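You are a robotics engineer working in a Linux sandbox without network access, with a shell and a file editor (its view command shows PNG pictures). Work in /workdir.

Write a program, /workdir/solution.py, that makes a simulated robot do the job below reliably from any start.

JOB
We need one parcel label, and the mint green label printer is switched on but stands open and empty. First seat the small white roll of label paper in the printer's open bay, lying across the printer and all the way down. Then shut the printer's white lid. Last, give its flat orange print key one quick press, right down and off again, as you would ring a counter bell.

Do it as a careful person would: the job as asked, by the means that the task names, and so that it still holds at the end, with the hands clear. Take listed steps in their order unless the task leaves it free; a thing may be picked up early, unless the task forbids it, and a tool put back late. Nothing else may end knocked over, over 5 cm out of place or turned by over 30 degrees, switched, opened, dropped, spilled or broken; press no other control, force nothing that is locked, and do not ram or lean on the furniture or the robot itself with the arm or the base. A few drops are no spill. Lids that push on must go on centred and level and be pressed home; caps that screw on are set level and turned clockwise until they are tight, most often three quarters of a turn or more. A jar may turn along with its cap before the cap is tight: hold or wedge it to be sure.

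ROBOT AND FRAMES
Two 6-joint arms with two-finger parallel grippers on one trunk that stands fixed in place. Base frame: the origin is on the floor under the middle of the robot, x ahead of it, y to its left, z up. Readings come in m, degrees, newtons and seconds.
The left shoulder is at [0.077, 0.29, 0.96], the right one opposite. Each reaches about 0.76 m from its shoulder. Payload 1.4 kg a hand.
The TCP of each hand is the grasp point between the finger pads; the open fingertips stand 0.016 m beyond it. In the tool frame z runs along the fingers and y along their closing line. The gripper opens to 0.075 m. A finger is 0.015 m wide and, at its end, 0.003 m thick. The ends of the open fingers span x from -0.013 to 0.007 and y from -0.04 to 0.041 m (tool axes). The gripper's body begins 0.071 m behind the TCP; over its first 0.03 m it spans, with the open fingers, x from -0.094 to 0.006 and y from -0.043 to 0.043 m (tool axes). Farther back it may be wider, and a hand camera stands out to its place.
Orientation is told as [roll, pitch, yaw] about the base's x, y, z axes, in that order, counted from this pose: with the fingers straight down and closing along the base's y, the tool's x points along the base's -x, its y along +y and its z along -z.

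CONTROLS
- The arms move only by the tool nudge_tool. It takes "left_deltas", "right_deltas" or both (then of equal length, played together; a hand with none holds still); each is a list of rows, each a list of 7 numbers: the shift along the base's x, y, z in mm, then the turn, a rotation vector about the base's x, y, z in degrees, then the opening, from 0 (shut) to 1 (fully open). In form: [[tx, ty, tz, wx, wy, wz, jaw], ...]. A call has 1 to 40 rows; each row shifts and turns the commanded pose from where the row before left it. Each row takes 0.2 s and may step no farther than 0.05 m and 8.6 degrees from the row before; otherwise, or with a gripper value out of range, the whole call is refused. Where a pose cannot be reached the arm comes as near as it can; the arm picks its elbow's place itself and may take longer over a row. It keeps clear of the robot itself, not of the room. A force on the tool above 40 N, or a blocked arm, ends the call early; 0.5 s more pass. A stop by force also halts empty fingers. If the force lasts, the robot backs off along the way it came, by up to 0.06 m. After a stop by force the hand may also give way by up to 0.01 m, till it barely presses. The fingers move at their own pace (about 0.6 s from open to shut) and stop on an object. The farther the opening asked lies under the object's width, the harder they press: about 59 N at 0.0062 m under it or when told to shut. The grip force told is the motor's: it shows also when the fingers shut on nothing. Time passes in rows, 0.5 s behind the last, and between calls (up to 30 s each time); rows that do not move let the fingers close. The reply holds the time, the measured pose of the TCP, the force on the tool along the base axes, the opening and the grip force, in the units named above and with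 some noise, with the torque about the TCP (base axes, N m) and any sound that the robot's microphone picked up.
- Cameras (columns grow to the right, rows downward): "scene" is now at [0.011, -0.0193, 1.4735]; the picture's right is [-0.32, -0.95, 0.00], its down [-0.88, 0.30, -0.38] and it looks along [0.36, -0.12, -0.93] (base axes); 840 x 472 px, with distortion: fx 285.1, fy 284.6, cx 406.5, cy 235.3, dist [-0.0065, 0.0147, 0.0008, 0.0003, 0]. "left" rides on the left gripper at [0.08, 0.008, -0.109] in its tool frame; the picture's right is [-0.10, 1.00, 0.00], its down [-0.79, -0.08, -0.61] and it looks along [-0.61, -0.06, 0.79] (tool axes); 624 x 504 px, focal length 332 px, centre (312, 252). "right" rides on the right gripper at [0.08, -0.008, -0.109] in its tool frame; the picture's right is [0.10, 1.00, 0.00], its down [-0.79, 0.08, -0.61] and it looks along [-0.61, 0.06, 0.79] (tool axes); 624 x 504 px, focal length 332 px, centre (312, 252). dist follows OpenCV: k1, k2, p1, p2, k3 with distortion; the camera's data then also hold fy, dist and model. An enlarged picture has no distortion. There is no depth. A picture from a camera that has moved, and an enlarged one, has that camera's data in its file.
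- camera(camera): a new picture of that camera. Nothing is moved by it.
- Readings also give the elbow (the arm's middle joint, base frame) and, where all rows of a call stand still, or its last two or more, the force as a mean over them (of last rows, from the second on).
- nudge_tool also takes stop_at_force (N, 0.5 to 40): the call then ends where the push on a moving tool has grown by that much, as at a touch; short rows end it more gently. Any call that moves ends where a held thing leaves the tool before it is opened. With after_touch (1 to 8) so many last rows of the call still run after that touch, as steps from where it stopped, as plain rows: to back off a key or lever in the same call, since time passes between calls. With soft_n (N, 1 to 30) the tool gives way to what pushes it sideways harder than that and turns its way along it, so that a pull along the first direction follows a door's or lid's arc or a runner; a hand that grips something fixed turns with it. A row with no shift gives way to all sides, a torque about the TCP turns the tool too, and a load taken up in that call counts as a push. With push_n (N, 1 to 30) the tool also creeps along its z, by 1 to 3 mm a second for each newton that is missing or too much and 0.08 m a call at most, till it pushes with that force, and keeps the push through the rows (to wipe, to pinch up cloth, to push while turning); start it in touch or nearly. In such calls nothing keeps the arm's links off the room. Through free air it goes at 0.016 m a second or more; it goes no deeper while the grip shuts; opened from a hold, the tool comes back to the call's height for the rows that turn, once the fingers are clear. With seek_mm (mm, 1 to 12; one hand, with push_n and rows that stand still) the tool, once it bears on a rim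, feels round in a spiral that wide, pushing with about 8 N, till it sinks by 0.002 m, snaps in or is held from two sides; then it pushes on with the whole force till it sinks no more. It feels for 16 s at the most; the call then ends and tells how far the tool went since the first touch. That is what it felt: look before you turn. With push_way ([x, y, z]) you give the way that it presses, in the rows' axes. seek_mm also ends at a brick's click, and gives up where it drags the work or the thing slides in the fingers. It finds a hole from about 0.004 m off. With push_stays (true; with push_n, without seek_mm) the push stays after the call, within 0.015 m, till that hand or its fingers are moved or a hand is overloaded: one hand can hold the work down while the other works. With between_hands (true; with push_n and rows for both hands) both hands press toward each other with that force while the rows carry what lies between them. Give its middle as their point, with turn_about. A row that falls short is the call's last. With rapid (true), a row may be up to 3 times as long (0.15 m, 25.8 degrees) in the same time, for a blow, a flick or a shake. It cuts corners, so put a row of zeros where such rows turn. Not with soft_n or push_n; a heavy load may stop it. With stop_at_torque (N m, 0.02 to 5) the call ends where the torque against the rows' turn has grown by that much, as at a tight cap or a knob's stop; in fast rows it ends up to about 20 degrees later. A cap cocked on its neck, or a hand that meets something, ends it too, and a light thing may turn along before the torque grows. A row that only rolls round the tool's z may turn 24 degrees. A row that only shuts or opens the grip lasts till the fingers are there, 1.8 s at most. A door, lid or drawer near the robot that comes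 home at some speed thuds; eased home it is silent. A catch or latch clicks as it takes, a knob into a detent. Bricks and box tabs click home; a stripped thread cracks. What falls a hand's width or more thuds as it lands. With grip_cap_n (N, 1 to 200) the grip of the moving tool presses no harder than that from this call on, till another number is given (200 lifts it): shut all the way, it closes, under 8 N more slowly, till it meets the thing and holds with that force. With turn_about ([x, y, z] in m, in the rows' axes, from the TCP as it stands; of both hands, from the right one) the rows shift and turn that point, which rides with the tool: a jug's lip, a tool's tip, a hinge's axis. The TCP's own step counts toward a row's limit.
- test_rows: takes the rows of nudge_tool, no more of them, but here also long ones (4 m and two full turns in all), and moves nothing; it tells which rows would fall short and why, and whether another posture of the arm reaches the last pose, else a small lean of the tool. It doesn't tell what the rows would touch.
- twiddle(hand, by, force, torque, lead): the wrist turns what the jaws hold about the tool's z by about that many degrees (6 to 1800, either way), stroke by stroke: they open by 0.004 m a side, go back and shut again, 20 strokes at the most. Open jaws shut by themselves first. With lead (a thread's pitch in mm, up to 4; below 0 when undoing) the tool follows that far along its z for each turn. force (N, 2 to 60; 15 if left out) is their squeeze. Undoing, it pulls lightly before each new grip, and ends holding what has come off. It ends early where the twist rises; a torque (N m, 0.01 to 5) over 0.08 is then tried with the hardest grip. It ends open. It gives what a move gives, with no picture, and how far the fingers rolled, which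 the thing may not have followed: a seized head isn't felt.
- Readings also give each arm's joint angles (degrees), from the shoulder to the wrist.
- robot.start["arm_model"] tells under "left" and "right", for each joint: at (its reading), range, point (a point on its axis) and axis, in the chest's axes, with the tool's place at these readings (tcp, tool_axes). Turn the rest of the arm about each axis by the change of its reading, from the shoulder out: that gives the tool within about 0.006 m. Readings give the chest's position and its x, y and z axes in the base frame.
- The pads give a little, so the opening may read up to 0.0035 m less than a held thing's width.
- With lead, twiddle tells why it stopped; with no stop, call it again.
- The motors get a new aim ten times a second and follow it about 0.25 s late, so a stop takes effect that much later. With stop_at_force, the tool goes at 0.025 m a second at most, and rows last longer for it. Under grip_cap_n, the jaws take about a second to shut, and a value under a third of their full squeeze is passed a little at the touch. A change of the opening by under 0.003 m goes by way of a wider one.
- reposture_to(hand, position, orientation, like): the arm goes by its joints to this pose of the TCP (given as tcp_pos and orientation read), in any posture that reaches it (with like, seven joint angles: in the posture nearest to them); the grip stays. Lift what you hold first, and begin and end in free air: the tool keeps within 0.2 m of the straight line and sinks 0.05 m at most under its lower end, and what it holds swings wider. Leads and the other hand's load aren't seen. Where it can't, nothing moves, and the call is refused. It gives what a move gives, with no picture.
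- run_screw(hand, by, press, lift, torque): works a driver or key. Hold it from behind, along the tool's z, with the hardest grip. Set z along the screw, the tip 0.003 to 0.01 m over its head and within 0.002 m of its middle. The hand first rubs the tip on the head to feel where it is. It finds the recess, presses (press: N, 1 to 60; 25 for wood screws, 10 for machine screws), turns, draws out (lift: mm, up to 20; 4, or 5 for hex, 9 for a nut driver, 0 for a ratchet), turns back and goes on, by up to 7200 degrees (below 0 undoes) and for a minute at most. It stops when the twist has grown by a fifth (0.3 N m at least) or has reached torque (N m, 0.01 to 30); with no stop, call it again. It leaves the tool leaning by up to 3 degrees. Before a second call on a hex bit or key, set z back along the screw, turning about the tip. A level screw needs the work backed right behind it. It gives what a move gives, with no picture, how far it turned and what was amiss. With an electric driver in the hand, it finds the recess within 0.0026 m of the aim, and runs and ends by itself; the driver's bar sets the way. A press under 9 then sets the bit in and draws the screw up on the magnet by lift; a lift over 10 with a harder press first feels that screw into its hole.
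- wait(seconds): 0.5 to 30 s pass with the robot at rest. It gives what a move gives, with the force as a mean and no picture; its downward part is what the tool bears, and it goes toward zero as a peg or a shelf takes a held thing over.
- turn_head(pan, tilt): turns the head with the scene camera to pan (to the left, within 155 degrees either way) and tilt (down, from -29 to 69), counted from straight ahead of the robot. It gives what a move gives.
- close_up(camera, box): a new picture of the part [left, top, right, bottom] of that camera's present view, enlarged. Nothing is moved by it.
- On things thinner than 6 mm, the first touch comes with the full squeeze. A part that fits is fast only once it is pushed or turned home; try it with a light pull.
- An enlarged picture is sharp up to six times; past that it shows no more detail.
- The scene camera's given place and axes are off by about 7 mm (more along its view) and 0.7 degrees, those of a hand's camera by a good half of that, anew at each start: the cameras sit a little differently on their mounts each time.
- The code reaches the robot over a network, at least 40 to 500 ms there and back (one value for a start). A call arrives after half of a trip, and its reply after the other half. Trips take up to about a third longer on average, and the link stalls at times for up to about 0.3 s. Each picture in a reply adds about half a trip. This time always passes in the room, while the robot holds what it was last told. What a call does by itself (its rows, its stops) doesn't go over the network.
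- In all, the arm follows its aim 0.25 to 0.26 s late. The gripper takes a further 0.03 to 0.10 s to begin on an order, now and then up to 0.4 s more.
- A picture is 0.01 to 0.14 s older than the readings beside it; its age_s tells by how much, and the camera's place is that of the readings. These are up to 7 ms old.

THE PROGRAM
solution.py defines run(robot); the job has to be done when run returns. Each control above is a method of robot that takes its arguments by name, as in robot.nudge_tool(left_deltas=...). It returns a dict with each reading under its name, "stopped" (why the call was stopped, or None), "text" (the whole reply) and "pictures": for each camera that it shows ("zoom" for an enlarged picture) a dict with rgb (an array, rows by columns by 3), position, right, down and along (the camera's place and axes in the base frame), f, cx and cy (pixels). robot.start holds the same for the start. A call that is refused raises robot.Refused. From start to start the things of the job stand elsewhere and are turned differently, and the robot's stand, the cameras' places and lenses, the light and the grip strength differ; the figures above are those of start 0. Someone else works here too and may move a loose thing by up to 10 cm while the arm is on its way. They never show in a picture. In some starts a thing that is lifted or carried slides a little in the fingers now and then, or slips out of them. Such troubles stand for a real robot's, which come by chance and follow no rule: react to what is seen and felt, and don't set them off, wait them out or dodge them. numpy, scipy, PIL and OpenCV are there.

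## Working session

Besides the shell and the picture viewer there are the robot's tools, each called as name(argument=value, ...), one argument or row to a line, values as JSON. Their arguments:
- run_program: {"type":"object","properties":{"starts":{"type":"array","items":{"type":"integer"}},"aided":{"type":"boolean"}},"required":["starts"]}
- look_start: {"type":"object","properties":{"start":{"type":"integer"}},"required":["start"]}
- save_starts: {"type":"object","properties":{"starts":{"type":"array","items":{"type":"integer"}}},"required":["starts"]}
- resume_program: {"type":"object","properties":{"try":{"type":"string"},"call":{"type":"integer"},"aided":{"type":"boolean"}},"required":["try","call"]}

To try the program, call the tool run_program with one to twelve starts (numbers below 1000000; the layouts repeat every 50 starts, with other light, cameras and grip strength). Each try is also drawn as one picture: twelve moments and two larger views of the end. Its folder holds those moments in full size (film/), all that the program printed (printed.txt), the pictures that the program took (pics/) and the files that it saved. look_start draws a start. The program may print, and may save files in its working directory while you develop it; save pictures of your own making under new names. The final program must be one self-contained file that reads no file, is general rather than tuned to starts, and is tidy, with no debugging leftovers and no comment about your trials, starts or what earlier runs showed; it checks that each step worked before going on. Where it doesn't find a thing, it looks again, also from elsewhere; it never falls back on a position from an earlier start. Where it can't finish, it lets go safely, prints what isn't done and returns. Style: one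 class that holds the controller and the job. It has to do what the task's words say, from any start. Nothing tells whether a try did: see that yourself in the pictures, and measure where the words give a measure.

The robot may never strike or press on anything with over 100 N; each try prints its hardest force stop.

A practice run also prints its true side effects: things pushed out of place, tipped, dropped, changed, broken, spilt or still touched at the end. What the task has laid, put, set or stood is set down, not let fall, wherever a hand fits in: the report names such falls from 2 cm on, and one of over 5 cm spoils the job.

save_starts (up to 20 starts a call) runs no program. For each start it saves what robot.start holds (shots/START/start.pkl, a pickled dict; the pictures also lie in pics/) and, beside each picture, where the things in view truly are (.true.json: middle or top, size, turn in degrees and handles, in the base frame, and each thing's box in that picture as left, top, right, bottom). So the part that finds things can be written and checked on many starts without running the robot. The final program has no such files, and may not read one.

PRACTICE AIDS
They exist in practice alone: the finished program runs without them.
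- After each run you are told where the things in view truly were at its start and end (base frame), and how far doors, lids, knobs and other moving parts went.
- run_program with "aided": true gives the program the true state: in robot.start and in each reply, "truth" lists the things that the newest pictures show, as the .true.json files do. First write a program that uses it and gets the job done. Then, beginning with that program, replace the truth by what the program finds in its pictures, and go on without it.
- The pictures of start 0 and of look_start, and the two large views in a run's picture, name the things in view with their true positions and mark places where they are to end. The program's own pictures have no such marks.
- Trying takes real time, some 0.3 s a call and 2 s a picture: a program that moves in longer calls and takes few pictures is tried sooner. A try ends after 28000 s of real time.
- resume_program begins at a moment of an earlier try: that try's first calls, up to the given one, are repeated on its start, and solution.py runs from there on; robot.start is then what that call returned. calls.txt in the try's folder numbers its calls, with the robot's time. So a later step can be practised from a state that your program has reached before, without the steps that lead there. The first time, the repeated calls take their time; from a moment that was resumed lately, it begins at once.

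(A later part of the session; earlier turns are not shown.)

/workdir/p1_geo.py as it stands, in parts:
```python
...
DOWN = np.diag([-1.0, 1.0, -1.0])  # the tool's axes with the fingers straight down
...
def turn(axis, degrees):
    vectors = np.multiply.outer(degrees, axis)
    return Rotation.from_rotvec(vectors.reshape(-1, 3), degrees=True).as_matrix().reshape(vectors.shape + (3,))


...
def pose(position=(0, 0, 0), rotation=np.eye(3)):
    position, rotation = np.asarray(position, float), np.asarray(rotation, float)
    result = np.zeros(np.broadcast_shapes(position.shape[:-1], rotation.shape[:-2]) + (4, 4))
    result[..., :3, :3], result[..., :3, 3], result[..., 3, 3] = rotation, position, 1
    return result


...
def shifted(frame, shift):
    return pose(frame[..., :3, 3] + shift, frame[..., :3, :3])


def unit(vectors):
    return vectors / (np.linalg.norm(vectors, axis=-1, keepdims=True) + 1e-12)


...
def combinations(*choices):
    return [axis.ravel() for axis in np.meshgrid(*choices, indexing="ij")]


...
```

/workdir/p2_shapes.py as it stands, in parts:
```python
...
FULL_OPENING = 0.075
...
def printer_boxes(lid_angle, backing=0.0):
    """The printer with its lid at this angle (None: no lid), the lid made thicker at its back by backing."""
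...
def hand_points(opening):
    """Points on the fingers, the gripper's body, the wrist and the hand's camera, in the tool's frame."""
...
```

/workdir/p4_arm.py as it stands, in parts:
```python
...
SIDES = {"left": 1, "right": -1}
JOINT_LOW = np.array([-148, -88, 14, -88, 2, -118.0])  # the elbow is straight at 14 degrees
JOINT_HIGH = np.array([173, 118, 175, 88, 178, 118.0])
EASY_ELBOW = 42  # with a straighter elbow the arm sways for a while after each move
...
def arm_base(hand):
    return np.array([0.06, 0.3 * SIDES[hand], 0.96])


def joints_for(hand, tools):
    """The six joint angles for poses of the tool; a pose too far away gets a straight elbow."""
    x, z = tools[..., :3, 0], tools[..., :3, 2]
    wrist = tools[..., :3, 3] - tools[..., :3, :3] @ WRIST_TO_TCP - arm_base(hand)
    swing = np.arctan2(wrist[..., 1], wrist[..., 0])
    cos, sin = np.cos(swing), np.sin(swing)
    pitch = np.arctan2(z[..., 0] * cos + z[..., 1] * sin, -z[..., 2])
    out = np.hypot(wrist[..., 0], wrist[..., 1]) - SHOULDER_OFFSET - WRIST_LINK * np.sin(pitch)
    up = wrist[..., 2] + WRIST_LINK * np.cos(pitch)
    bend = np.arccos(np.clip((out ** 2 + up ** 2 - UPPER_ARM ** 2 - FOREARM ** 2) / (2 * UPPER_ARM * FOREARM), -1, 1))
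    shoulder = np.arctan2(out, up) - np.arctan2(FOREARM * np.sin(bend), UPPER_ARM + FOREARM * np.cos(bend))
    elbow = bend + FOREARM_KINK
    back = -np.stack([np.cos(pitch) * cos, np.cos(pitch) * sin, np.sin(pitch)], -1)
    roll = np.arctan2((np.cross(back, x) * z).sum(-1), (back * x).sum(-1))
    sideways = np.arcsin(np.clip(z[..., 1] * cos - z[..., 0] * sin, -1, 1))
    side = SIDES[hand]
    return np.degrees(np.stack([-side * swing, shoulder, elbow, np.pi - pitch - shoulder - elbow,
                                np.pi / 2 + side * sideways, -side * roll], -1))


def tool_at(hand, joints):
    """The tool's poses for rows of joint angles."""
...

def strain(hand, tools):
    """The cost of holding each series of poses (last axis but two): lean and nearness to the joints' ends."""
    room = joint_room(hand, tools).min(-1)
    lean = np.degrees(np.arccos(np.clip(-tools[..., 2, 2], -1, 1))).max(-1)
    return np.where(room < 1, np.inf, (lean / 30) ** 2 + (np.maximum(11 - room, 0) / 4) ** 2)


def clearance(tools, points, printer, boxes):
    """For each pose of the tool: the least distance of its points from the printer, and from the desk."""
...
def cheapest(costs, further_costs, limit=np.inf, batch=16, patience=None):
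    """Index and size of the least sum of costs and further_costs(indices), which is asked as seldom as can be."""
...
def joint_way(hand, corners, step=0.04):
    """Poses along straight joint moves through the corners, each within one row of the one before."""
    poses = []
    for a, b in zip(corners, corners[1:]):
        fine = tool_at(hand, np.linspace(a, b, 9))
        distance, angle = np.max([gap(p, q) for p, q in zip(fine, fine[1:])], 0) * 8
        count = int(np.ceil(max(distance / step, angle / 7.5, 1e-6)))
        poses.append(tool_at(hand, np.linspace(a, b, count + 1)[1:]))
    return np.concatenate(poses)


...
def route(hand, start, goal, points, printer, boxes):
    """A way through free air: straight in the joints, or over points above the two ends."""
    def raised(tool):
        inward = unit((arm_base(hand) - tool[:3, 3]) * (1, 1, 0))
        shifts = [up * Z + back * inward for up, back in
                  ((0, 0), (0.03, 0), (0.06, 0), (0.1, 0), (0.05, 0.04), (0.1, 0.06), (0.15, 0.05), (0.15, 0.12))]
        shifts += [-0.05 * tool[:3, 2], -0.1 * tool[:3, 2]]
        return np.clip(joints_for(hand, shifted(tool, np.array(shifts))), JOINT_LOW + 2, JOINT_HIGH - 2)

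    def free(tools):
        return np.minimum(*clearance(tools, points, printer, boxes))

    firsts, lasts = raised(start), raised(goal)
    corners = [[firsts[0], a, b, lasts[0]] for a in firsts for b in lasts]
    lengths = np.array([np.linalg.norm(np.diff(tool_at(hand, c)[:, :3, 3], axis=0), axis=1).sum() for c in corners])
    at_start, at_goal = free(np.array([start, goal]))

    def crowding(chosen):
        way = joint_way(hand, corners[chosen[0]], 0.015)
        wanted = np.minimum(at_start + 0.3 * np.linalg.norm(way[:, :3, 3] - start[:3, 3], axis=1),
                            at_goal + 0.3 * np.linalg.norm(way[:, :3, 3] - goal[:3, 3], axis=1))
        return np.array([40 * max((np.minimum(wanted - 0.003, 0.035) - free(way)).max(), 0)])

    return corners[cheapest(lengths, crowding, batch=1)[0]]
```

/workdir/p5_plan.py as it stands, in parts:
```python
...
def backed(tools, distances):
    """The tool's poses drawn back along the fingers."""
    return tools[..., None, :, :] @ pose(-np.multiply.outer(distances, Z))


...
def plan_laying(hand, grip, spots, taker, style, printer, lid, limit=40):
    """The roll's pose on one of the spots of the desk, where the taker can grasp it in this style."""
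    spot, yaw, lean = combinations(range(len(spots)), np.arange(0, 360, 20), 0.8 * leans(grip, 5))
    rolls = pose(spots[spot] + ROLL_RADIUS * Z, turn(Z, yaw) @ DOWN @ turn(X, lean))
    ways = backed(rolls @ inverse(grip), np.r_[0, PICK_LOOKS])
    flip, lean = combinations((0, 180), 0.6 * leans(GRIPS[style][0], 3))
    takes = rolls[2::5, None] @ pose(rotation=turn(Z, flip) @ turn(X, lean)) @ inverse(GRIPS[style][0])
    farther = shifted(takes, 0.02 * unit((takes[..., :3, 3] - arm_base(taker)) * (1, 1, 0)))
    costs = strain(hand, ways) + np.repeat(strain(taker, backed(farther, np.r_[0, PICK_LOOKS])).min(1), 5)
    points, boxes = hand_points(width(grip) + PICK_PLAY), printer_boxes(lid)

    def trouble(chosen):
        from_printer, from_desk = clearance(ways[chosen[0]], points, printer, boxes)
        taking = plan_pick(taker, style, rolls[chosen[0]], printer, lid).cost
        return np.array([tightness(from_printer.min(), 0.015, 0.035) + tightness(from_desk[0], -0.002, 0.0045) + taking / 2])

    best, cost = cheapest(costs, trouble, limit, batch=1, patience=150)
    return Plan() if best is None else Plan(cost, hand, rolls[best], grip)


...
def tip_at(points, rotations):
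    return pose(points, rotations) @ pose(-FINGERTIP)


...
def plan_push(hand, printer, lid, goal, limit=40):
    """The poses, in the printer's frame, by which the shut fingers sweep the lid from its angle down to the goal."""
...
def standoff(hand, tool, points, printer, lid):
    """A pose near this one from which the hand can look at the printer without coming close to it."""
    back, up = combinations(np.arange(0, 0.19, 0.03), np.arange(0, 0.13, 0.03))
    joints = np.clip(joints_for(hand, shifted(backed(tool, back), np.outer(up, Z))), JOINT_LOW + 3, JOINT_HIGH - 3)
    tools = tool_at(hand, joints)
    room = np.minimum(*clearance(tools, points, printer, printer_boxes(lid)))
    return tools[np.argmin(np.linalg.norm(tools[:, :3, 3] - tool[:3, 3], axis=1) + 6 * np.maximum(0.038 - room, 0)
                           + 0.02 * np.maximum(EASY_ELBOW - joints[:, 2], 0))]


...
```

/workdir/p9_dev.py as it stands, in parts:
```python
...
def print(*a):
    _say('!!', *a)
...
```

```bash
cd /workdir && cat p9_dev.py; cat mkdev.sh; cat h1.py; cat dbg.py; cat rep.py; cut -c1-220 runs/031_start29/dev.txt | tail -90 | head -60
```

```text
import pickle as _pk, time as _tm
np.set_printoptions(precision=1, suppress=True, linewidth=170)
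_Base = LabelJob
_LOG = []
_lines = ['']
_truth = {}
def _say(*a):
    _lines.append(' '.join(map(str, a)))
_print = print
def print(*a):
    _say('!!', *a)
_best_fit = best_fit
def best_fit(*a, **k):
    f = _best_fit(*a, **k); _lines[-1] += f' <{f.match:.2f}/{f.count}>'; return f
_inked = shows_label
def shows_label(v, p):
    s = _inked(v, p); _say('INK', s); return s
class _Robot:
    def __init__(s, r): s.r, s.start, s.Refused = r, r.start, r.Refused
    def __getattr__(s, n):
        def call(**k):
            out = getattr(s.r, n)(**k)
            if n in ('camera', 'close_up'):
                t = out.get('truth') or []
                _truth.clear(); _truth.update({x['name']: x for x in (t['things'] if isinstance(t, dict) else t)})
            return out
        return call
class LabelJob(_Base):
    def follow(self, hand, poses, **o):
        before = self.aim[hand]
        try: super().follow(hand, poses, **o)
        finally:
            r = self.reading; t = self.tool(hand); p = poses[-1]
            _LOG.append(dict(kind='move', hand=hand, start=before, poses=np.array(poses), tool=t, opts=o, reading={k: v for k, v in r.items() if k != 'pictures'}))
            extra = [l[:110] for l in r['text'].split('\n') if not l.startswith(('left_', 'right_', 'chest', 'head', 'time', 'left joints', 'right joints', 'stops so far', 'stopped in'))]
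            _say(f"  t{r['time_s']} {hand[0]} n{len(poses)} d", np.round((p[:3, 3] - before[:3, 3]) * 1e3).astype(int), 'Fz', r[hand + '_ft_force'][2], 'op', r[hand + '_opening'], 'e', round(r[hand + '_joint angles'][3]), (r['stopped'] or '')[:90], extra or '')
    def steer(self, hand, poses, *a, **k):
        m = super().steer(hand, poses, *a, **k); _lines[-1] += ' miss ' + str(m * 1e3); return m
    def zoom(self, *a, **k):
        v = super().zoom(*a, **k); self._log(v, 'zoom', None); return v
    def head_views(self, *a):
        for v in super().head_views(*a):
            self._log(v, 'head', None); yield v
    def _log(self, v, hand, tool):
        _LOG.append(dict(kind='view', hand=hand, camera=v.camera, focal=v.focal, centre=v.centre, rgb=cv2.imencode('.png', v.rgb.round().astype(np.uint8))[1], clear=cv2.imencode('.png', v.clear)[1], tool=tool, grip=self.grip if hand == self.holder else None, lid=self.lid, t=self.reading['time_s'], printer=self.printer, truth=dict(_truth), opening=self.reading.get(hand + '_opening')))
        _say('view', sum(l['kind'] == 'view' for l in _LOG) - 1, hand, round(self.mount_match.get(hand, 0), 2) or '')
    def hand_view(self, hand):
        v = super().hand_view(hand); self._log(v, hand, self.tool(hand)); return v
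    def note(self, what, f, show=True, **k):
        _LOG.append(dict(kind=what, pose=f, **k))
        if show: _lines[-1] += f' {what} {f[:3, 3] * 1e3} y{heading(f):.1f} {np.degrees(f[2, :2])}'
    def true_roll(self):
        if 'thermal label roll' in _truth and 'printer roll bay' in _truth:
            b = _truth['printer roll bay']; d = np.array(_truth['thermal label roll']['centre']) - (*b['top'][:2], 0.75)
            y = b['yaw'] - 90; y += 180 * round((heading(self.printer) - y) / 180)
            return 'true ' + str(turn(Z, -y) @ d * 1e3)
        return ''
    def see_printer(self, hand, *a, **k):
        super().see_printer(hand, *a, **k); f = self.printer; self.note('printer', f)
        if hand != self.holder: _lines[-1] += ' tip ' + str(carry(inverse(f) @ self.tool(hand), FINGERTIP[None])[0] * 1e3)
    def see_roll(self, *a, **k):
        f = super().see_roll(*a, **k); self.note('roll', f); return f
    def see_roll_in_bay(self, *a, **k):
        f = super().see_roll_in_bay(*a, **k)
        if f is not None: self.note('seated', f, False, printer=self.printer); g = inverse(self.printer) @ f; _say('    BAY', g[:3, 3] * 1e3, np.degrees(g[[0, 2], 0]), self.seated, self.true_roll())
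        return f
    def see_grip(self, hand, *a, **k):
        r = super().see_grip(hand, *a, **k); self.note('grip', self.grip); _lines[-1] += '' if r else ' UNSEEN'
        f = inverse(self.printer) @ self.tool(hand) @ self.grip; _say('    ROLL', f[:3, 3] * 1e3, np.degrees(f[[0, 2], 0]), self.true_roll()); return r
    def survey(self, *a, **k):
        super().survey(*a, **k); self.note('head printer', self.printer, lid=self.lid); _lines[-1] += f' lid {self.lid}'
    def spot_roll(self, *a, **k):
        f = super().spot_roll(*a, **k)
        if f is not None: self.note('head roll', f)
        return f
def _wrap(name):
    def f(self, *a, **k):
        _say('==', name, *[x for x in a if isinstance(x, (str, int))]); return getattr(_Base, name)(self, *a, **k)
    setattr(LabelJob, name, f)
for _n in ('pick', 'seat', 'lay_down', 'shut_lid', 'tap_key', 'peer_at'): _wrap(_n)
def run(robot):
    job = LabelJob(_Robot(robot))
    try:
        job.run()
    finally:
        _pk.dump(_LOG, open('log.pkl', 'wb')); open('dev.txt', 'w').write('\n'.join(_lines) + '\n')
cd /workdir; cat p[1-6]_*.py p9_dev.py $1 > solution.py; python3 -c "import ast;ast.parse(open('solution.py').read())"
from dbg import *
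def load(run):
    L=pickle.load(open(glob.glob(f'/workdir/runs/{run}')[0]+'/log.pkl','rb'));views=[]
    for l in L:
        if l['kind']=='view': views.append((l,{}))
        elif views and l['kind'] in('printer','roll','grip','seated','head printer','head roll'): views[-1][1][l['kind']]=l['pose']
    return views
def getview(l):
    rgb=cv2.imdecode(l['rgb'],1).astype(np.float32)
    return View(l['camera'],l['focal'],l['centre'],rgb,features(rgb),cv2.imdecode(l['clear'],0))
def true_roll(l,printer):
    T=l['truth']
    if 'thermal label roll' in T and 'printer roll bay' in T:
        b=T['printer roll bay'];d=np.array(T['thermal label roll']['centre'])-(*b['top'][:2],0.75)
        y=b['yaw']-90;y+=180*round((heading(printer)-y)/180)
        return turn(Z,-y)@d
import pickle,json,time,sys,glob
exec(''.join(open(f).read() for f in sorted(glob.glob('/workdir/p[1-5]_*.py'))))
np.set_printoptions(precision=4,suppress=True,linewidth=170)
from mk import mont
from lib import truth,from_rpy
def overlay(rgb,view,shape,frame,k=2,crop=True,im=None):
    if im is None: im=cv2.resize(rgb[:,:,::-1],None,fx=k,fy=k,interpolation=cv2.INTER_CUBIC)
    e,px,n=shown(view,shape,frame);off,st,cl=find_steps(view,px,n,e.contrast,3)
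    for p,o,s,c in zip(px,off,st,cl):
        col=(255,0,0) if not c else (0,160,0) if (s>0.04 and abs(o)<1.5) else (0,0,255)
        cv2.circle(im,tuple(np.clip((p+0.5)*k*16-8,-1e6,1e6).astype(int)),16,col,-1,cv2.LINE_AA,4)
    if crop:
        lo=np.maximum(px.min(0)*k-20,0).astype(int);hi=(px.max(0)*k+20).astype(int);im=im[lo[1]:hi[1],lo[0]:hi[0]]
    return im
# usage: rep.py run  -> one-line digest per try
import sys,glob,re
for r in sorted(glob.glob(f'/workdir/runs/{sys.argv[1]}*'),key=lambda r:int(r.split('start')[1])):
    try: L=open(r+'/dev.txt').read().split('\n')
    except Exception: print(r,'no dev.txt'); continue
    out=[]
    for l in L:
        if l.startswith('=='): out.append(l[3:].replace('right','R').replace('left','L').replace(' ',''))
        if l.startswith('!!'): out.append('['+l[3:].replace('Setback: ','')+']')
        if l.startswith('INK'): out.append(l)
        if 'BAY' in l: out.append(re.sub(r' +',' ',l.strip()))
        if 'UNSEEN' in l: out.append('UNSEEN')
        m=re.search(r"heard: ([^']*)",l)
        if m: out.append('<'+m.group(1)+'>')
        if 'stopped in' in l: out.append('STOP('+('force' if 'force on' in l else 'left' if 'left the' in l else 'other')+')')
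        if 'out of reach' in l and not l.startswith('!!'): out.append('REACH')
    t=[l for l in L if l.startswith('  t')]
    print(r.split('start')[1],t[-1].split()[0] if t else '',' '.join(out))
view 25 zoom  <0.85/566> head printer [466.5  20.2 745.8] y-30.8 [0. 0.] lid 105.0
== shut_lid
  t160.8 r n43 d [ 251  467 -125] Fz -4.5 op 0.0749 e 20 stopped in row 40 (right hand): the force on the tool passed its limit at 40 N (the readin 
!! Setback: the arm was stopped on its way.
  t169.5 r n39 d [-262 -455  164] Fz -2.0 op 0.0749 e 94   miss [ 7.1  6.3 25.3]
view 26 head 
view 27 zoom  <0.84/564> head printer [466.5  20.2 745.7] y-30.8 [0. 0.] lid 105.0
== shut_lid
  t185.8 r n42 d [ 245  462 -128] Fz -5.9 op 0.0749 e 23 stopped in row 35 (right hand): the force on the tool passed its limit at 40 N (the readin 
!! Setback: the arm was stopped on its way.
  t193.5 r n34 d [-289 -442  110] Fz 1.8 op 0.0749 e 98   miss [-1.6 -2.2  7.7]
view 28 head 
view 29 zoom  <0.84/563> head printer [466.5  20.2 745.7] y-30.8 [0. 0.] lid 105.0
== shut_lid
  t209.8 r n42 d [ 250  466 -128] Fz -2.2 op 0.0749 e 22 stopped in row 34 (right hand): the force on the tool passed its limit at 40 N (the readin 
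!! Setback: the arm was stopped on its way.
  t217.9 r n36 d [-291 -433  126] Fz 1.5 op 0.0749 e 99   miss [-2.3 -0.9  6.6]
view 30 head 
view 31 zoom  <0.85/567> head printer [466.5  20.2 745.7] y-30.8 [0. 0.] lid 105.0
== shut_lid
  t234.5 r n42 d [ 250  466 -127] Fz -4.9 op 0.0749 e 22 stopped in row 35 (right hand): the force on the tool passed its limit at 40 N (the readin 
!! Setback: the arm was stopped on its way.
  t242.8 r n37 d [-286 -436  134] Fz 0.0 op 0.0749 e 97   miss [ 2.3 -0.1 13.4]
view 32 head 
view 33 zoom  <0.85/566> head printer [466.5  20.2 745.7] y-30.8 [0. 0.] lid 105.0
== shut_lid
  t260.5 r n42 d [ 248  465 -128] Fz -1.7 op 0.0749 e 25 stopped in row 40 (right hand): the force on the tool passed its limit at 40 N (the readin 
!! Setback: the arm was stopped on its way.
  t267.7 r n32 d [-269 -468  133] Fz -0.2 op 0.0749 e 99   miss [-1.2 -3.   1.4]
view 34 head 
view 35 zoom  <0.85/566> head printer [466.5  20.2 745.8] y-30.8 [0. 0.] lid 105.0
== shut_lid
  t284.0 r n42 d [ 249  467 -125] Fz -6.7 op 0.0749 e 20 stopped in row 34 (right hand): the force on the tool passed its limit at 40 N (the readin 
!! Setback: the arm was stopped on its way.
  t292.3 r n37 d [-283 -424  153] Fz -0.7 op 0.0749 e 92   miss [ 9.7  6.5 33.1]
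view 36 head 
view 37 zoom  <0.84/562> head printer [466.5  20.2 745.7] y-30.8 [0. 0.] lid 105.0
== shut_lid
  t302.3 r n38 d [ 245  462 -128] Fz -2.5 op 0.0749 e 89  ['right hand out of reach, approached as far as the arm can: row 1 (row 1: joint 4 at its end (1 is at the shoul']
!! Setback: the arm was stopped on its way.
  t304.0 r n4 d [-12  -9 -47] Fz 0.9 op 0.0749 e 99   miss [ 0.  -1.   1.8]
view 38 head 
view 39 zoom  <0.84/562> head printer [466.5  20.2 745.7] y-30.8 [0. 0.] lid 105.0
== shut_lid
  t321.8 r n42 d [ 249  466 -125] Fz -3.0 op 0.0749 e 22 stopped in row 40 (right hand): the force on the tool passed its limit at 40 N (the readin 
!! Setback: the arm was stopped on its way.
  t329.9 r n36 d [-268 -467  147] Fz 0.8 op 0.0749 e 98   miss [-1.4 -3.5  8. ]
view 40 head 
view 41 zoom  <0.84/563> head printer [466.5  20.2 745.7] y-30.8 [0. 0.] lid 105.0
== shut_lid
  t346.1 r n42 d [ 249  467 -128] Fz 0.7 op 0.0749 e 22 stopped in row 34 (right hand): the force on the tool passed its limit at 40 N (the readin 
!! Setback: the arm was stopped on its way.
  t354.0 r n35 d [-295 -437  119] Fz 2.1 op 0.0749 e 99   miss [-5.8 -5.4  3.1]
view 42 head 
view 43 zoom  <0.84/564> head printer [466.5  20.2 745.7] y-30.8 [0. 0.] lid 105.0
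== shut_lid
  t371.5 r n43 d [ 252  468 -125] Fz -0.7 op 0.0749 e 22 stopped in row 39 (right hand): the force on the tool passed its limit at 40 N (the readin 
!! Setback: the arm was stopped on its way.
  t379.4 r n35 d [-280 -458  136] Fz -0.1 op 0.0749 e 98   miss [-5.9 -6.   7.1]
view 44 head 
```

```bash
cd /workdir && cat > i1.py <<'E'
from h1 import *
PARKED = {hand: pose((0.25, 0.44 * side, 1.0), DOWN) for hand, side in SIDES.items()}
pr=pose((0.4665,0.0202,0.7458),turn(Z,-30.8))
for hand in SIDES:
    p=plan_push(hand,pr,105,0); print(hand,p.cost)
    if not p.hand: continue
    print(joints_for(hand,pr@p.pose).round())
    tool=pr@tip_at((0.02,0,0.1),p.pose[0,:3,:3])
    print('tool',joints_for(hand,tool).round())
    pts=hand_points(FULL_OPENING)
    so=standoff(hand,tool,pts,pr,105); print('so',so[:3,3],joints_for(hand,so).round())
    c=route(hand,PARKED[hand],so,pts,pr,printer_boxes(105)); print(np.array(c).round())
E
python3 i1.py; cut -c1-220 runs/031_start29/dev.txt | head -90
```

```text
left 0.6344444444444435
[[ 24.  21.  99.  45.  87.  79.]
 [ 24.  24. 104.  36.  87.  79.]
 [ 24.  27.  98.  40.  87.  79.]
 [ 24.  31.  91.  42.  87.  80.]
 [ 25.  36.  86.  43.  87.  80.]
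 [ 25.  40.  81.  43.  87.  80.]
 [ 25.  44.  79.  41.  87.  80.]
 [ 25.  46.  80.  38.  87.  80.]]
tool [29. 43. 74. 47. 88. 84.]
so [0.4809 0.0137 0.9212] [29. 41. 64. 59. 88. 84.]
[[-31.   0. 100.  80.  90. -31.]
 [-31.   0. 100.  80.  90. -31.]
 [ 28.  31.  70.  64.  88.  83.]
 [ 29.  41.  64.  59.  88.  84.]]
right 0.6253520484814895
[[ 52.  48.  54.  78.  90. -83.]
 [ 52.  49.  62.  69.  90. -83.]
 [ 50.  49.  59.  72.  90. -85.]
 [ 47.  50.  56.  73.  90. -88.]
 [ 44.  52.  54.  74.  90. -90.]
 [ 42.  54.  54.  72.  90. -92.]
 [ 41.  56.  55.  69.  90. -94.]
 [ 41.  57.  57.  66.  90. -94.]]
tool [ 41.  74.  14.  92.  90. -93.]
so [0.4987 0.0251 0.8761] [ 41.  71.  17.  85.  90. -93.]
[[-31.   0. 100.  80.  90. -31.]
 [-31.   0. 100.  80.  90. -31.]
 [ 41.  71.  17.  85.  90. -93.]
 [ 41.  71.  17.  85.  90. -93.]]

view 0 head 
view 1 zoom  <0.94/630> head printer [466.5  20.1 745.2] y-30.8 [0. 0.] lid 105.0
view 2 zoom  <0.96/109> head roll [ 628.6 -171.6  760.5] y0.0 [ 0.4 -0. ]
== pick right 25
  t17.6 r n16 d [ 338  263 -156] Fz 1.0 op 0.075 e 61   miss [-0.5 -0.3  2.4]
view 3 right 0.94 <0.90/101> roll [ 623.5 -159.2  770.9] y-0.3 [ 2.8 -0.1]
  t19.9 r n4 d [ 16  17 -41] Fz 0.6 op 0.0522 e 55   miss [-1.5  0.8 -2.1]
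view 4 right 0.94 <0.88/100> roll [ 621.9 -157.1  769.6] y-0.1 [ 3.5 -0.2]
  t22.2 r n3 d [ 13   2 -32] Fz 0.9 op 0.0522 e 48   miss [ 0.3 -0.9 -0.3]
  t23.8 r n1 d [0 0 0] Fz 1.0 op 0.031 e 46  
  t26.4 r n4 d [ 4 -3 51] Fz -1.7 op 0.0002 e 40 stopped in row 4 (right hand): the held thing left the tool; the commanded pose is now the 
!! Setback: the arm was stopped on its way.
  t27.4 r n8 d [-1 -4 35] Fz 0.6 op 0.0002 e 40 stopped in row 1 (right hand): the held thing left the tool; the commanded pose is now the 
!! Setback: the arm was stopped on its way.
  t29.9 r n9 d [-1 -4 35] Fz -1.5 op 0.0002 e 31   miss [-0.2  1.  -0.1]
  t36.3 r n21 d [-367 -276  148] Fz 2.3 op 0.0002 e 100   miss [ 0.7 -1.6  0.4]
  t37.8 r n1 d [0 0 0] Fz -1.1 op 0.0751 e 100  
view 5 head 
view 6 zoom  <0.93/625> head printer [466.5  20.2 745.2] y-30.8 [0. 0.] lid 105.0
view 7 zoom  <0.96/109> head roll [ 625.9 -182.7  760.7] y-1.1 [0.4 0. ]
== pick right 25
  t52.8 r n16 d [ 335  253 -156] Fz -0.1 op 0.0751 e 63   miss [-0.6  1.   2.9]
view 8 right 0.96 <0.99/111> roll [ 621.  -170.1  771.3] y-1.4 [2.9 0. ]
  t55.8 r n4 d [ 17  17 -40] Fz 0.9 op 0.0519 e 57   miss [ 1.5  0.7 -0.4]
view 9 right 0.96 <0.96/109> roll [ 618.9 -168.7  770.6] y-1.3 [ 3.5 -0. ]
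  t57.9 r n3 d [ 12   1 -32] Fz 2.5 op 0.0519 e 51   miss [ 1.2 -1.4 -0.5]
  t59.7 r n1 d [0 0 0] Fz 1.4 op 0.0316 e 51  
  t61.8 r n4 d [ 4 -3 53] Fz -2.0 op 0.0132 e 47   miss [-4.2  0.  -5.5]
view 10 right 0.96
  t63.5 r n1 d [0 0 0] Fz -1.8 op 0.0209 e 47  
!! Setback: the roll is not between the fingers.
  t65.1 r n4 d [-4 -3 32] Fz 0.3 op 0.0209 e 39   miss [2.5 1.3 8.2]
  t70.4 r n16 d [-364 -265  141] Fz 2.1 op 0.0209 e 100   miss [-0.3 -1.2 -1.7]
  t71.8 r n1 d [0 0 0] Fz 1.7 op 0.0748 e 100  
view 11 head 
view 12 zoom  <0.94/630> head printer [466.5  20.1 745.3] y-30.8 [0. 0.] lid 105.0
view 13 zoom  <0.95/108> head roll [ 619.7 -181.9  760.4] y176.9 [-0.4  0. ]
== pick right 30
  t86.6 r n16 d [ 322  261 -158] Fz -0.7 op 0.0748 e 77   miss [-1.8 -0.4  1.4]
view 14 right 0.96 <0.97/110> roll [ 614.7 -168.9  770.8] y176.7 [-2.9 -0. ]
  t89.5 r n4 d [ 21  13 -38] Fz 0.3 op 0.0519 e 69   miss [ 0.7  0.9 -2.2]
view 15 right 0.96 <0.98/110> roll [ 612.6 -167.4  770.4] y176.9 [-3.  0.]
  t91.7 r n3 d [ 16  -3 -30] Fz 1.2 op 0.0519 e 65   miss [-0.6 -1.4 -0.8]
  t93.2 r n1 d [0 0 0] Fz 1.0 op 0.031 e 64  
  t94.8 r n4 d [ 3  2 53] Fz -3.1 op 0.031 e 61   miss [-2.5  0.4 -4.2]
view 16 right 0.96 grip [0.2 0.1 7.8] y-0.0 [-26.5  -0. ]
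    ROLL [232.5 -96.1  50.6] [-50.5  -2. ] true [229.7 -93.   50. ]
== seat right
  t98.7 r n12 d [-157  187   52] Fz -2.0 op 0.031 e 73   miss [ 0.5 -1.1 -2. ]
view 17 right 0.96 printer [457.8  43.4 756.3] y-31.0 [0.1 3.4] grip [0.7 0.1 7.4] y0.0 [-26.6   0. ]
    ROLL [  8.7 -15.2 114.9] [0.1 3.8] true [  7.9 -15.1 114. ]
  t101.0 r n4 d [  1  16 -34] Fz -0.4 op 0.031 e 79   miss [ 1.3 -1.3  4.3]
view 18 right 0.96 printer [456.9  42.2 756. ] y-30.8 [0.  3.5] grip [0.6 0.1 7.4] y-0.0 [-26.6  -0. ]
    ROLL [ 1.7  1.5 81.5] [0.  0.1] true [ 1.2  1.9 81. ]
  t103.0 r n3 d [ -4  -1 -30] Fz 2.4 op 0.031 e 82   miss [ 0.2 -0.7 -1.2]
view 19 right 0.96 printer [455.8  41.8 755.8] y-30.8 [-0.   3.6] grip [1.9 0.1 8.4] y0.3 [-27.3   0.1]
    ROLL [ 1.2 -0.2 54.4] [-0.2  0.9] true [ 0.9  0.5 54. ]
  t104.8 r n2 d [ -1   1 -10] Fz 1.8 op 0.0309 e 83   miss [-0.7 -0.1 -0.4]
view 20 right 0.96 printer [455.7  41.7 756.1] y-30.8 [0.  3.8] grip [2.  0.1 8.3] y0.2 [-27.3   0.1]
    ROLL [-0.5 -0.3 44.4] [-0.   0.3] true [-1.4  0.3 44. ]
  t107.0 r n4 d [  1   0 -18] Fz 1.3 op 0.0309 e 84   miss [-0.2  0.1  1.6]
  t108.3 r n1 d [0 0 0] Fz 2.6 op 0.0377 e 84  
  t109.9 r n4 d [ 6  3 57] Fz -3.5 op 0.0377 e 81   miss [ 0.   0.5 -0.7]
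view 21 right 0.96 printer [457.8  40.3 757.4] y-31.0 [0.  3.6] tip [-1.9  7.6 59.9] <0.95/74>
    BAY [-0.5  2.1 27.6] [ 0.3 -0.3] True true [-1.   1.7 28. ]
  t116.6 r n20 d [-208 -479  160] Fz -1.0 op 0.0377 e 100   miss [0.  1.9 2.4]
  t118.0 r n1 d [0 0 0] Fz -0.6 op 0.0749 e 100  
view 22 head 
view 23 zoom  <0.85/568> head printer [466.5  20.1 745.7] y-30.8 [0. 0.] lid 105.0
== shut_lid
  t135.3 r n42 d [ 249  464 -125] Fz -1.1 op 0.0749 e 23 stopped in row 36 (right hand): the force on the tool passed its limit at 40 N (the readin 
!! Setback: the arm was stopped on its way.
  t143.2 r n35 d [-290 -442  128] Fz 0.4 op 0.0749 e 99   miss [-4.2 -3.2  2.1]
view 24 head 
view 25 zoom  <0.85/566> head printer [466.5  20.2 745.8] y-30.8 [0. 0.] lid 105.0
== shut_lid
  t160.8 r n43 d [ 251  467 -125] Fz -4.5 op 0.0749 e 20 stopped in row 40 (right hand): the force on the tool passed its limit at 40 N (the readin 
!! Setback: the arm was stopped on its way.
  t169.5 r n39 d [-262 -455  164] Fz -2.0 op 0.0749 e 94   miss [ 7.1  6.3 25.3]
view 26 head 
view 27 zoom  <0.84/564> head printer [466.5  20.2 745.7] y-30.8 [0. 0.] lid 105.0
== shut_lid
  t185.8 r n42 d [ 245  462 -128] Fz -5.9 op 0.0749 e 23 stopped in row 35 (right hand): the force on the tool passed its limit at 40 N (the readin 
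!! Setback: the arm was stopped on its way.
  t193.5 r n34 d [-289 -442  110] Fz 1.8 op 0.0749 e 98   miss [-1.6 -2.2  7.7]
view 28 head 
view 29 zoom  <0.84/563> head printer [466.5  20.2 745.7] y-30.8 [0. 0.] lid 105.0
== shut_lid
  t209.8 r n42 d [ 250  466 -128] Fz -2.2 op 0.0749 e 22 stopped in row 34 (right hand): the force on the tool passed its limit at 40 N (the readin 
```

```bash
cd /workdir && python3 - <<'E'
import re
s=open('p4_arm.py').read()
s=s.replace('''def joints_for(hand, tools):''','''def inward(hand, tools):
    """The level direction from the tool toward its arm's base."""
    return unit((arm_base(hand) - tools[..., :3, 3]) * (1, 1, 0))


def joints_for(hand, tools):''')
s=s.replace('''def strain(hand, tools):''','''def stretch(joints):
    """By how many degrees the elbow is straighter than is easy."""
    return np.maximum(EASY_ELBOW - joints[..., 2], 0)


def strain(hand, tools):''')
s=s.replace('''        inward = unit((arm_base(hand) - tool[:3, 3]) * (1, 1, 0))
        shifts = [up * Z + back * inward for up, back in''','''        shifts = [up * Z + back * inward(hand, tool) for up, back in''')
s=s.replace('''    corners = [[firsts[0], a, b, lasts[0]] for a in firsts for b in lasts]
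    lengths = np.array([np.linalg.norm(np.diff(tool_at(hand, c)[:, :3, 3], axis=0), axis=1).sum() for c in corners])
''','''    corners = np.array([[firsts[0], a, b, lasts[0]] for a in firsts for b in lasts])
    lengths = np.linalg.norm(np.diff(tool_at(hand, corners)[..., :3, 3], axis=1), axis=2).sum(1)
''')
s=s.replace('''    return corners[cheapest(lengths, crowding, batch=1)[0]]''','''    return corners[cheapest(lengths + 0.01 * stretch(corners).max(1), crowding, batch=1)[0]]''')
s=s.replace('''    for a, b in zip(corners, corners[1:]):
        fine''','''    for a, b in zip(corners, corners[1:]):
        fine''')
open('p4_arm.py','w').write(s)
s=open('p5_plan.py').read()
s=s.replace('''    farther = shifted(takes, 0.02 * unit((takes[..., :3, 3] - arm_base(taker)) * (1, 1, 0)))''','''    farther = shifted(takes, -0.02 * inward(taker, takes))''')
s=s.replace('''    back, up = combinations(np.arange(0, 0.19, 0.03), np.arange(0, 0.13, 0.03))
    joints = np.clip(joints_for(hand, shifted(backed(tool, back), np.outer(up, Z))), JOINT_LOW + 3, JOINT_HIGH - 3)
    tools = tool_at(hand, joints)
    room = np.minimum(*clearance(tools, points, printer, printer_boxes(lid)))
    return tools[np.argmin(np.linalg.norm(tools[:, :3, 3] - tool[:3, 3], axis=1) + 6 * np.maximum(0.038 - room, 0)
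                           + 0.02 * np.maximum(EASY_ELBOW - joints[:, 2], 0))]
''','''    back, up, nearer = combinations(np.arange(0, 0.19, 0.03), np.arange(0, 0.13, 0.03), np.arange(0, 0.1, 0.03))
    wished = shifted(backed(tool, back), np.outer(up, Z) + np.outer(nearer, inward(hand, tool)))
    joints = np.clip(joints_for(hand, wished), JOINT_LOW + 3, JOINT_HIGH - 3)
    tools, boxes = tool_at(hand, joints), printer_boxes(lid)
    costs = np.linalg.norm(tools[:, :3, 3] - tool[:3, 3], axis=1) + nearer / 2 + 0.02 * stretch(joints)
    return tools[cheapest(costs, lambda chosen: 6 * np.maximum(
        0.038 - np.minimum(*clearance(tools[chosen], points, printer, boxes)), 0))[0]]
''')
open('p5_plan.py','w').write(s)
E
python3 i1.py; cat t5.py; cat lib.py
```

```text
left 0.6344444444444435
[[ 24.  21.  99.  45.  87.  79.]
 [ 24.  24. 104.  36.  87.  79.]
 [ 24.  27.  98.  40.  87.  79.]
 [ 24.  31.  91.  42.  87.  80.]
 [ 25.  36.  86.  43.  87.  80.]
 [ 25.  40.  81.  43.  87.  80.]
 [ 25.  44.  79.  41.  87.  80.]
 [ 25.  46.  80.  38.  87.  80.]]
tool [29. 43. 74. 47. 88. 84.]
so [0.4809 0.0137 0.9212] [29. 41. 64. 59. 88. 84.]
[[-31.   0. 100.  80.  90. -31.]
 [-31.   0. 100.  80.  90. -31.]
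 [ 28.  31.  70.  64.  88.  83.]
 [ 29.  41.  64.  59.  88.  84.]]
right 0.6253520484814895
[[ 52.  48.  54.  78.  90. -83.]
 [ 52.  49.  62.  69.  90. -83.]
 [ 50.  49.  59.  72.  90. -85.]
 [ 47.  50.  56.  73.  90. -88.]
 [ 44.  52.  54.  74.  90. -90.]
 [ 42.  54.  54.  72.  90. -92.]
 [ 41.  56.  55.  69.  90. -94.]
 [ 41.  57.  57.  66.  90. -94.]]
tool [ 41.  74.  14.  92.  90. -93.]
so [ 0.4585 -0.0068  0.8918] [ 41.  56.  42.  82.  90. -93.]
[[-31.   0. 100.  80.  90. -31.]
 [-31.   0. 100.  80.  90. -31.]
 [ 41.  56.  42.  82.  90. -93.]
 [ 41.  56.  42.  82.  90. -93.]]
from dbg import *
ST=[-20,-10,0,5,10,15,20,25,30,35,40,45,'ends']
print(ST)
for s in range(40):
    O,a,rc,ry=truth(s);P=pose(O,turn(Z,a));roll=pose(rc,turn(Z,ry))
    print(f'{s:2d} {O[0]:.2f} {O[1]:5.2f} {a:5.0f}',end=' ')
    best=None
    for h in SIDES:
        S=[plan_seating(h,GRIPS[sl][0],P) for sl in ST]
        print('|',' '.join('%2.0f'%c.cost if c.cost<40 else ' .' for c in S),end=' ')
        for sl,c in zip(ST,S):
            if best is None or c.cost<best[1].cost: best=(sl,c)
    sl,c=best
    if c.hand:
        tool=P@c.pose@inverse(c.grip)
        print(c.hand[0],sl,'h%.0f'%((c.pose[2,3]-SEAT[2])*1e3),'l%.0f'%np.degrees(np.arcsin(-c.pose[0,2])),'e%.0f'%joints_for(c.hand,tool)[2])
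    else: print()
import numpy as np, cv2, pickle, json
from scipy.spatial.transform import Rotation as Ro
np.set_printoptions(precision=4,suppress=True,linewidth=150)
DOWN=np.diag([-1.,1,-1])
def rot(v): return Ro.from_rotvec(v).as_matrix()
def rz(d): return rot([0,0,np.radians(d)])
def ry(d): return rot([0,np.radians(d),0])
def rx(d): return rot([np.radians(d),0,0])
def from_rpy(o): return Ro.from_euler('xyz',o,degrees=True).as_matrix()@DOWN
def to_rpy(R): return Ro.from_matrix(R@DOWN).as_euler('xyz',degrees=True)
def proj(p,X):
    d=np.array(X)-p['position']
    return np.stack([p['cx']+p['f']*(d@p['right'])/(d@p['along']),p['cy']+p['f']*(d@p['down'])/(d@p['along'])],-1)
LO=np.array([-148,-88,2,-88,2,-118.]);HI=np.array([173,118,175,88,178,118.])
def ik(hand,p,R):
    side=1 if hand=='left' else -1
    x,z=R[...,0],R[...,2]
    W=p-0.1663*z-0.044*x-np.array([0.06,0.3*side,0.96])
    az=np.arctan2(W[...,1],W[...,0]);c,s=np.cos(az),np.sin(az)
    zr,zt=z[...,0]*c+z[...,1]*s,-z[...,0]*s+z[...,1]*c
    pitch=np.arctan2(zr,-z[...,2])
    u=np.hypot(W[...,0],W[...,1])-0.02-0.074*np.sin(pitch);w=W[...,2]+0.074*np.cos(pitch)
    a,b=0.264,np.hypot(0.245,0.06);d=np.hypot(u,w)
    bend=np.arccos(np.clip((d*d-a*a-b*b)/(2*a*b),-1,1))
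    q2=np.arctan2(u,w)-np.arctan2(b*np.sin(bend),a+b*np.cos(bend))
    q4=bend+np.arctan2(0.06,0.245)
    q5=np.pi-pitch-q2-q4
    q6=np.arcsin(zt)
    back=-np.stack([np.cos(pitch)*c,np.cos(pitch)*s,np.sin(pitch)],-1)
    q7=np.arctan2(np.sum(np.cross(back,x)*z,-1),np.sum(back*x,-1))
    return np.degrees(np.stack([-side*az,q2,q4,q5,np.pi/2+side*q6,-side*q7],-1)),a+b-d
def truth(s):
    T={}
    for c in ['left','right','scene']:
        for t in json.load(open(f'/workdir/shots/{s}/pics/000_{c}.true.json'))['things']: T[t['name']]=t
    l=T['printer roll lid'];pc=np.array(T['label printer']['centre']);u=pc-l['pivot'];u[2]=0
    a=np.degrees(np.arctan2(u[1],u[0]));y=T['label printer']['yaw']-90;a=y+180*round((a-y)/180)
    O=(np.array(l['pivot'])+rz(a)@[0.044,0,0]+pc-rz(a)@[0.0583,0,0]+T['print key']['centre']-rz(a)@[0.077,0.028,0])/3;O[2]=0.75
    r=T['thermal label roll']
    return O,a,np.array(r['centre']),r['yaw']
```

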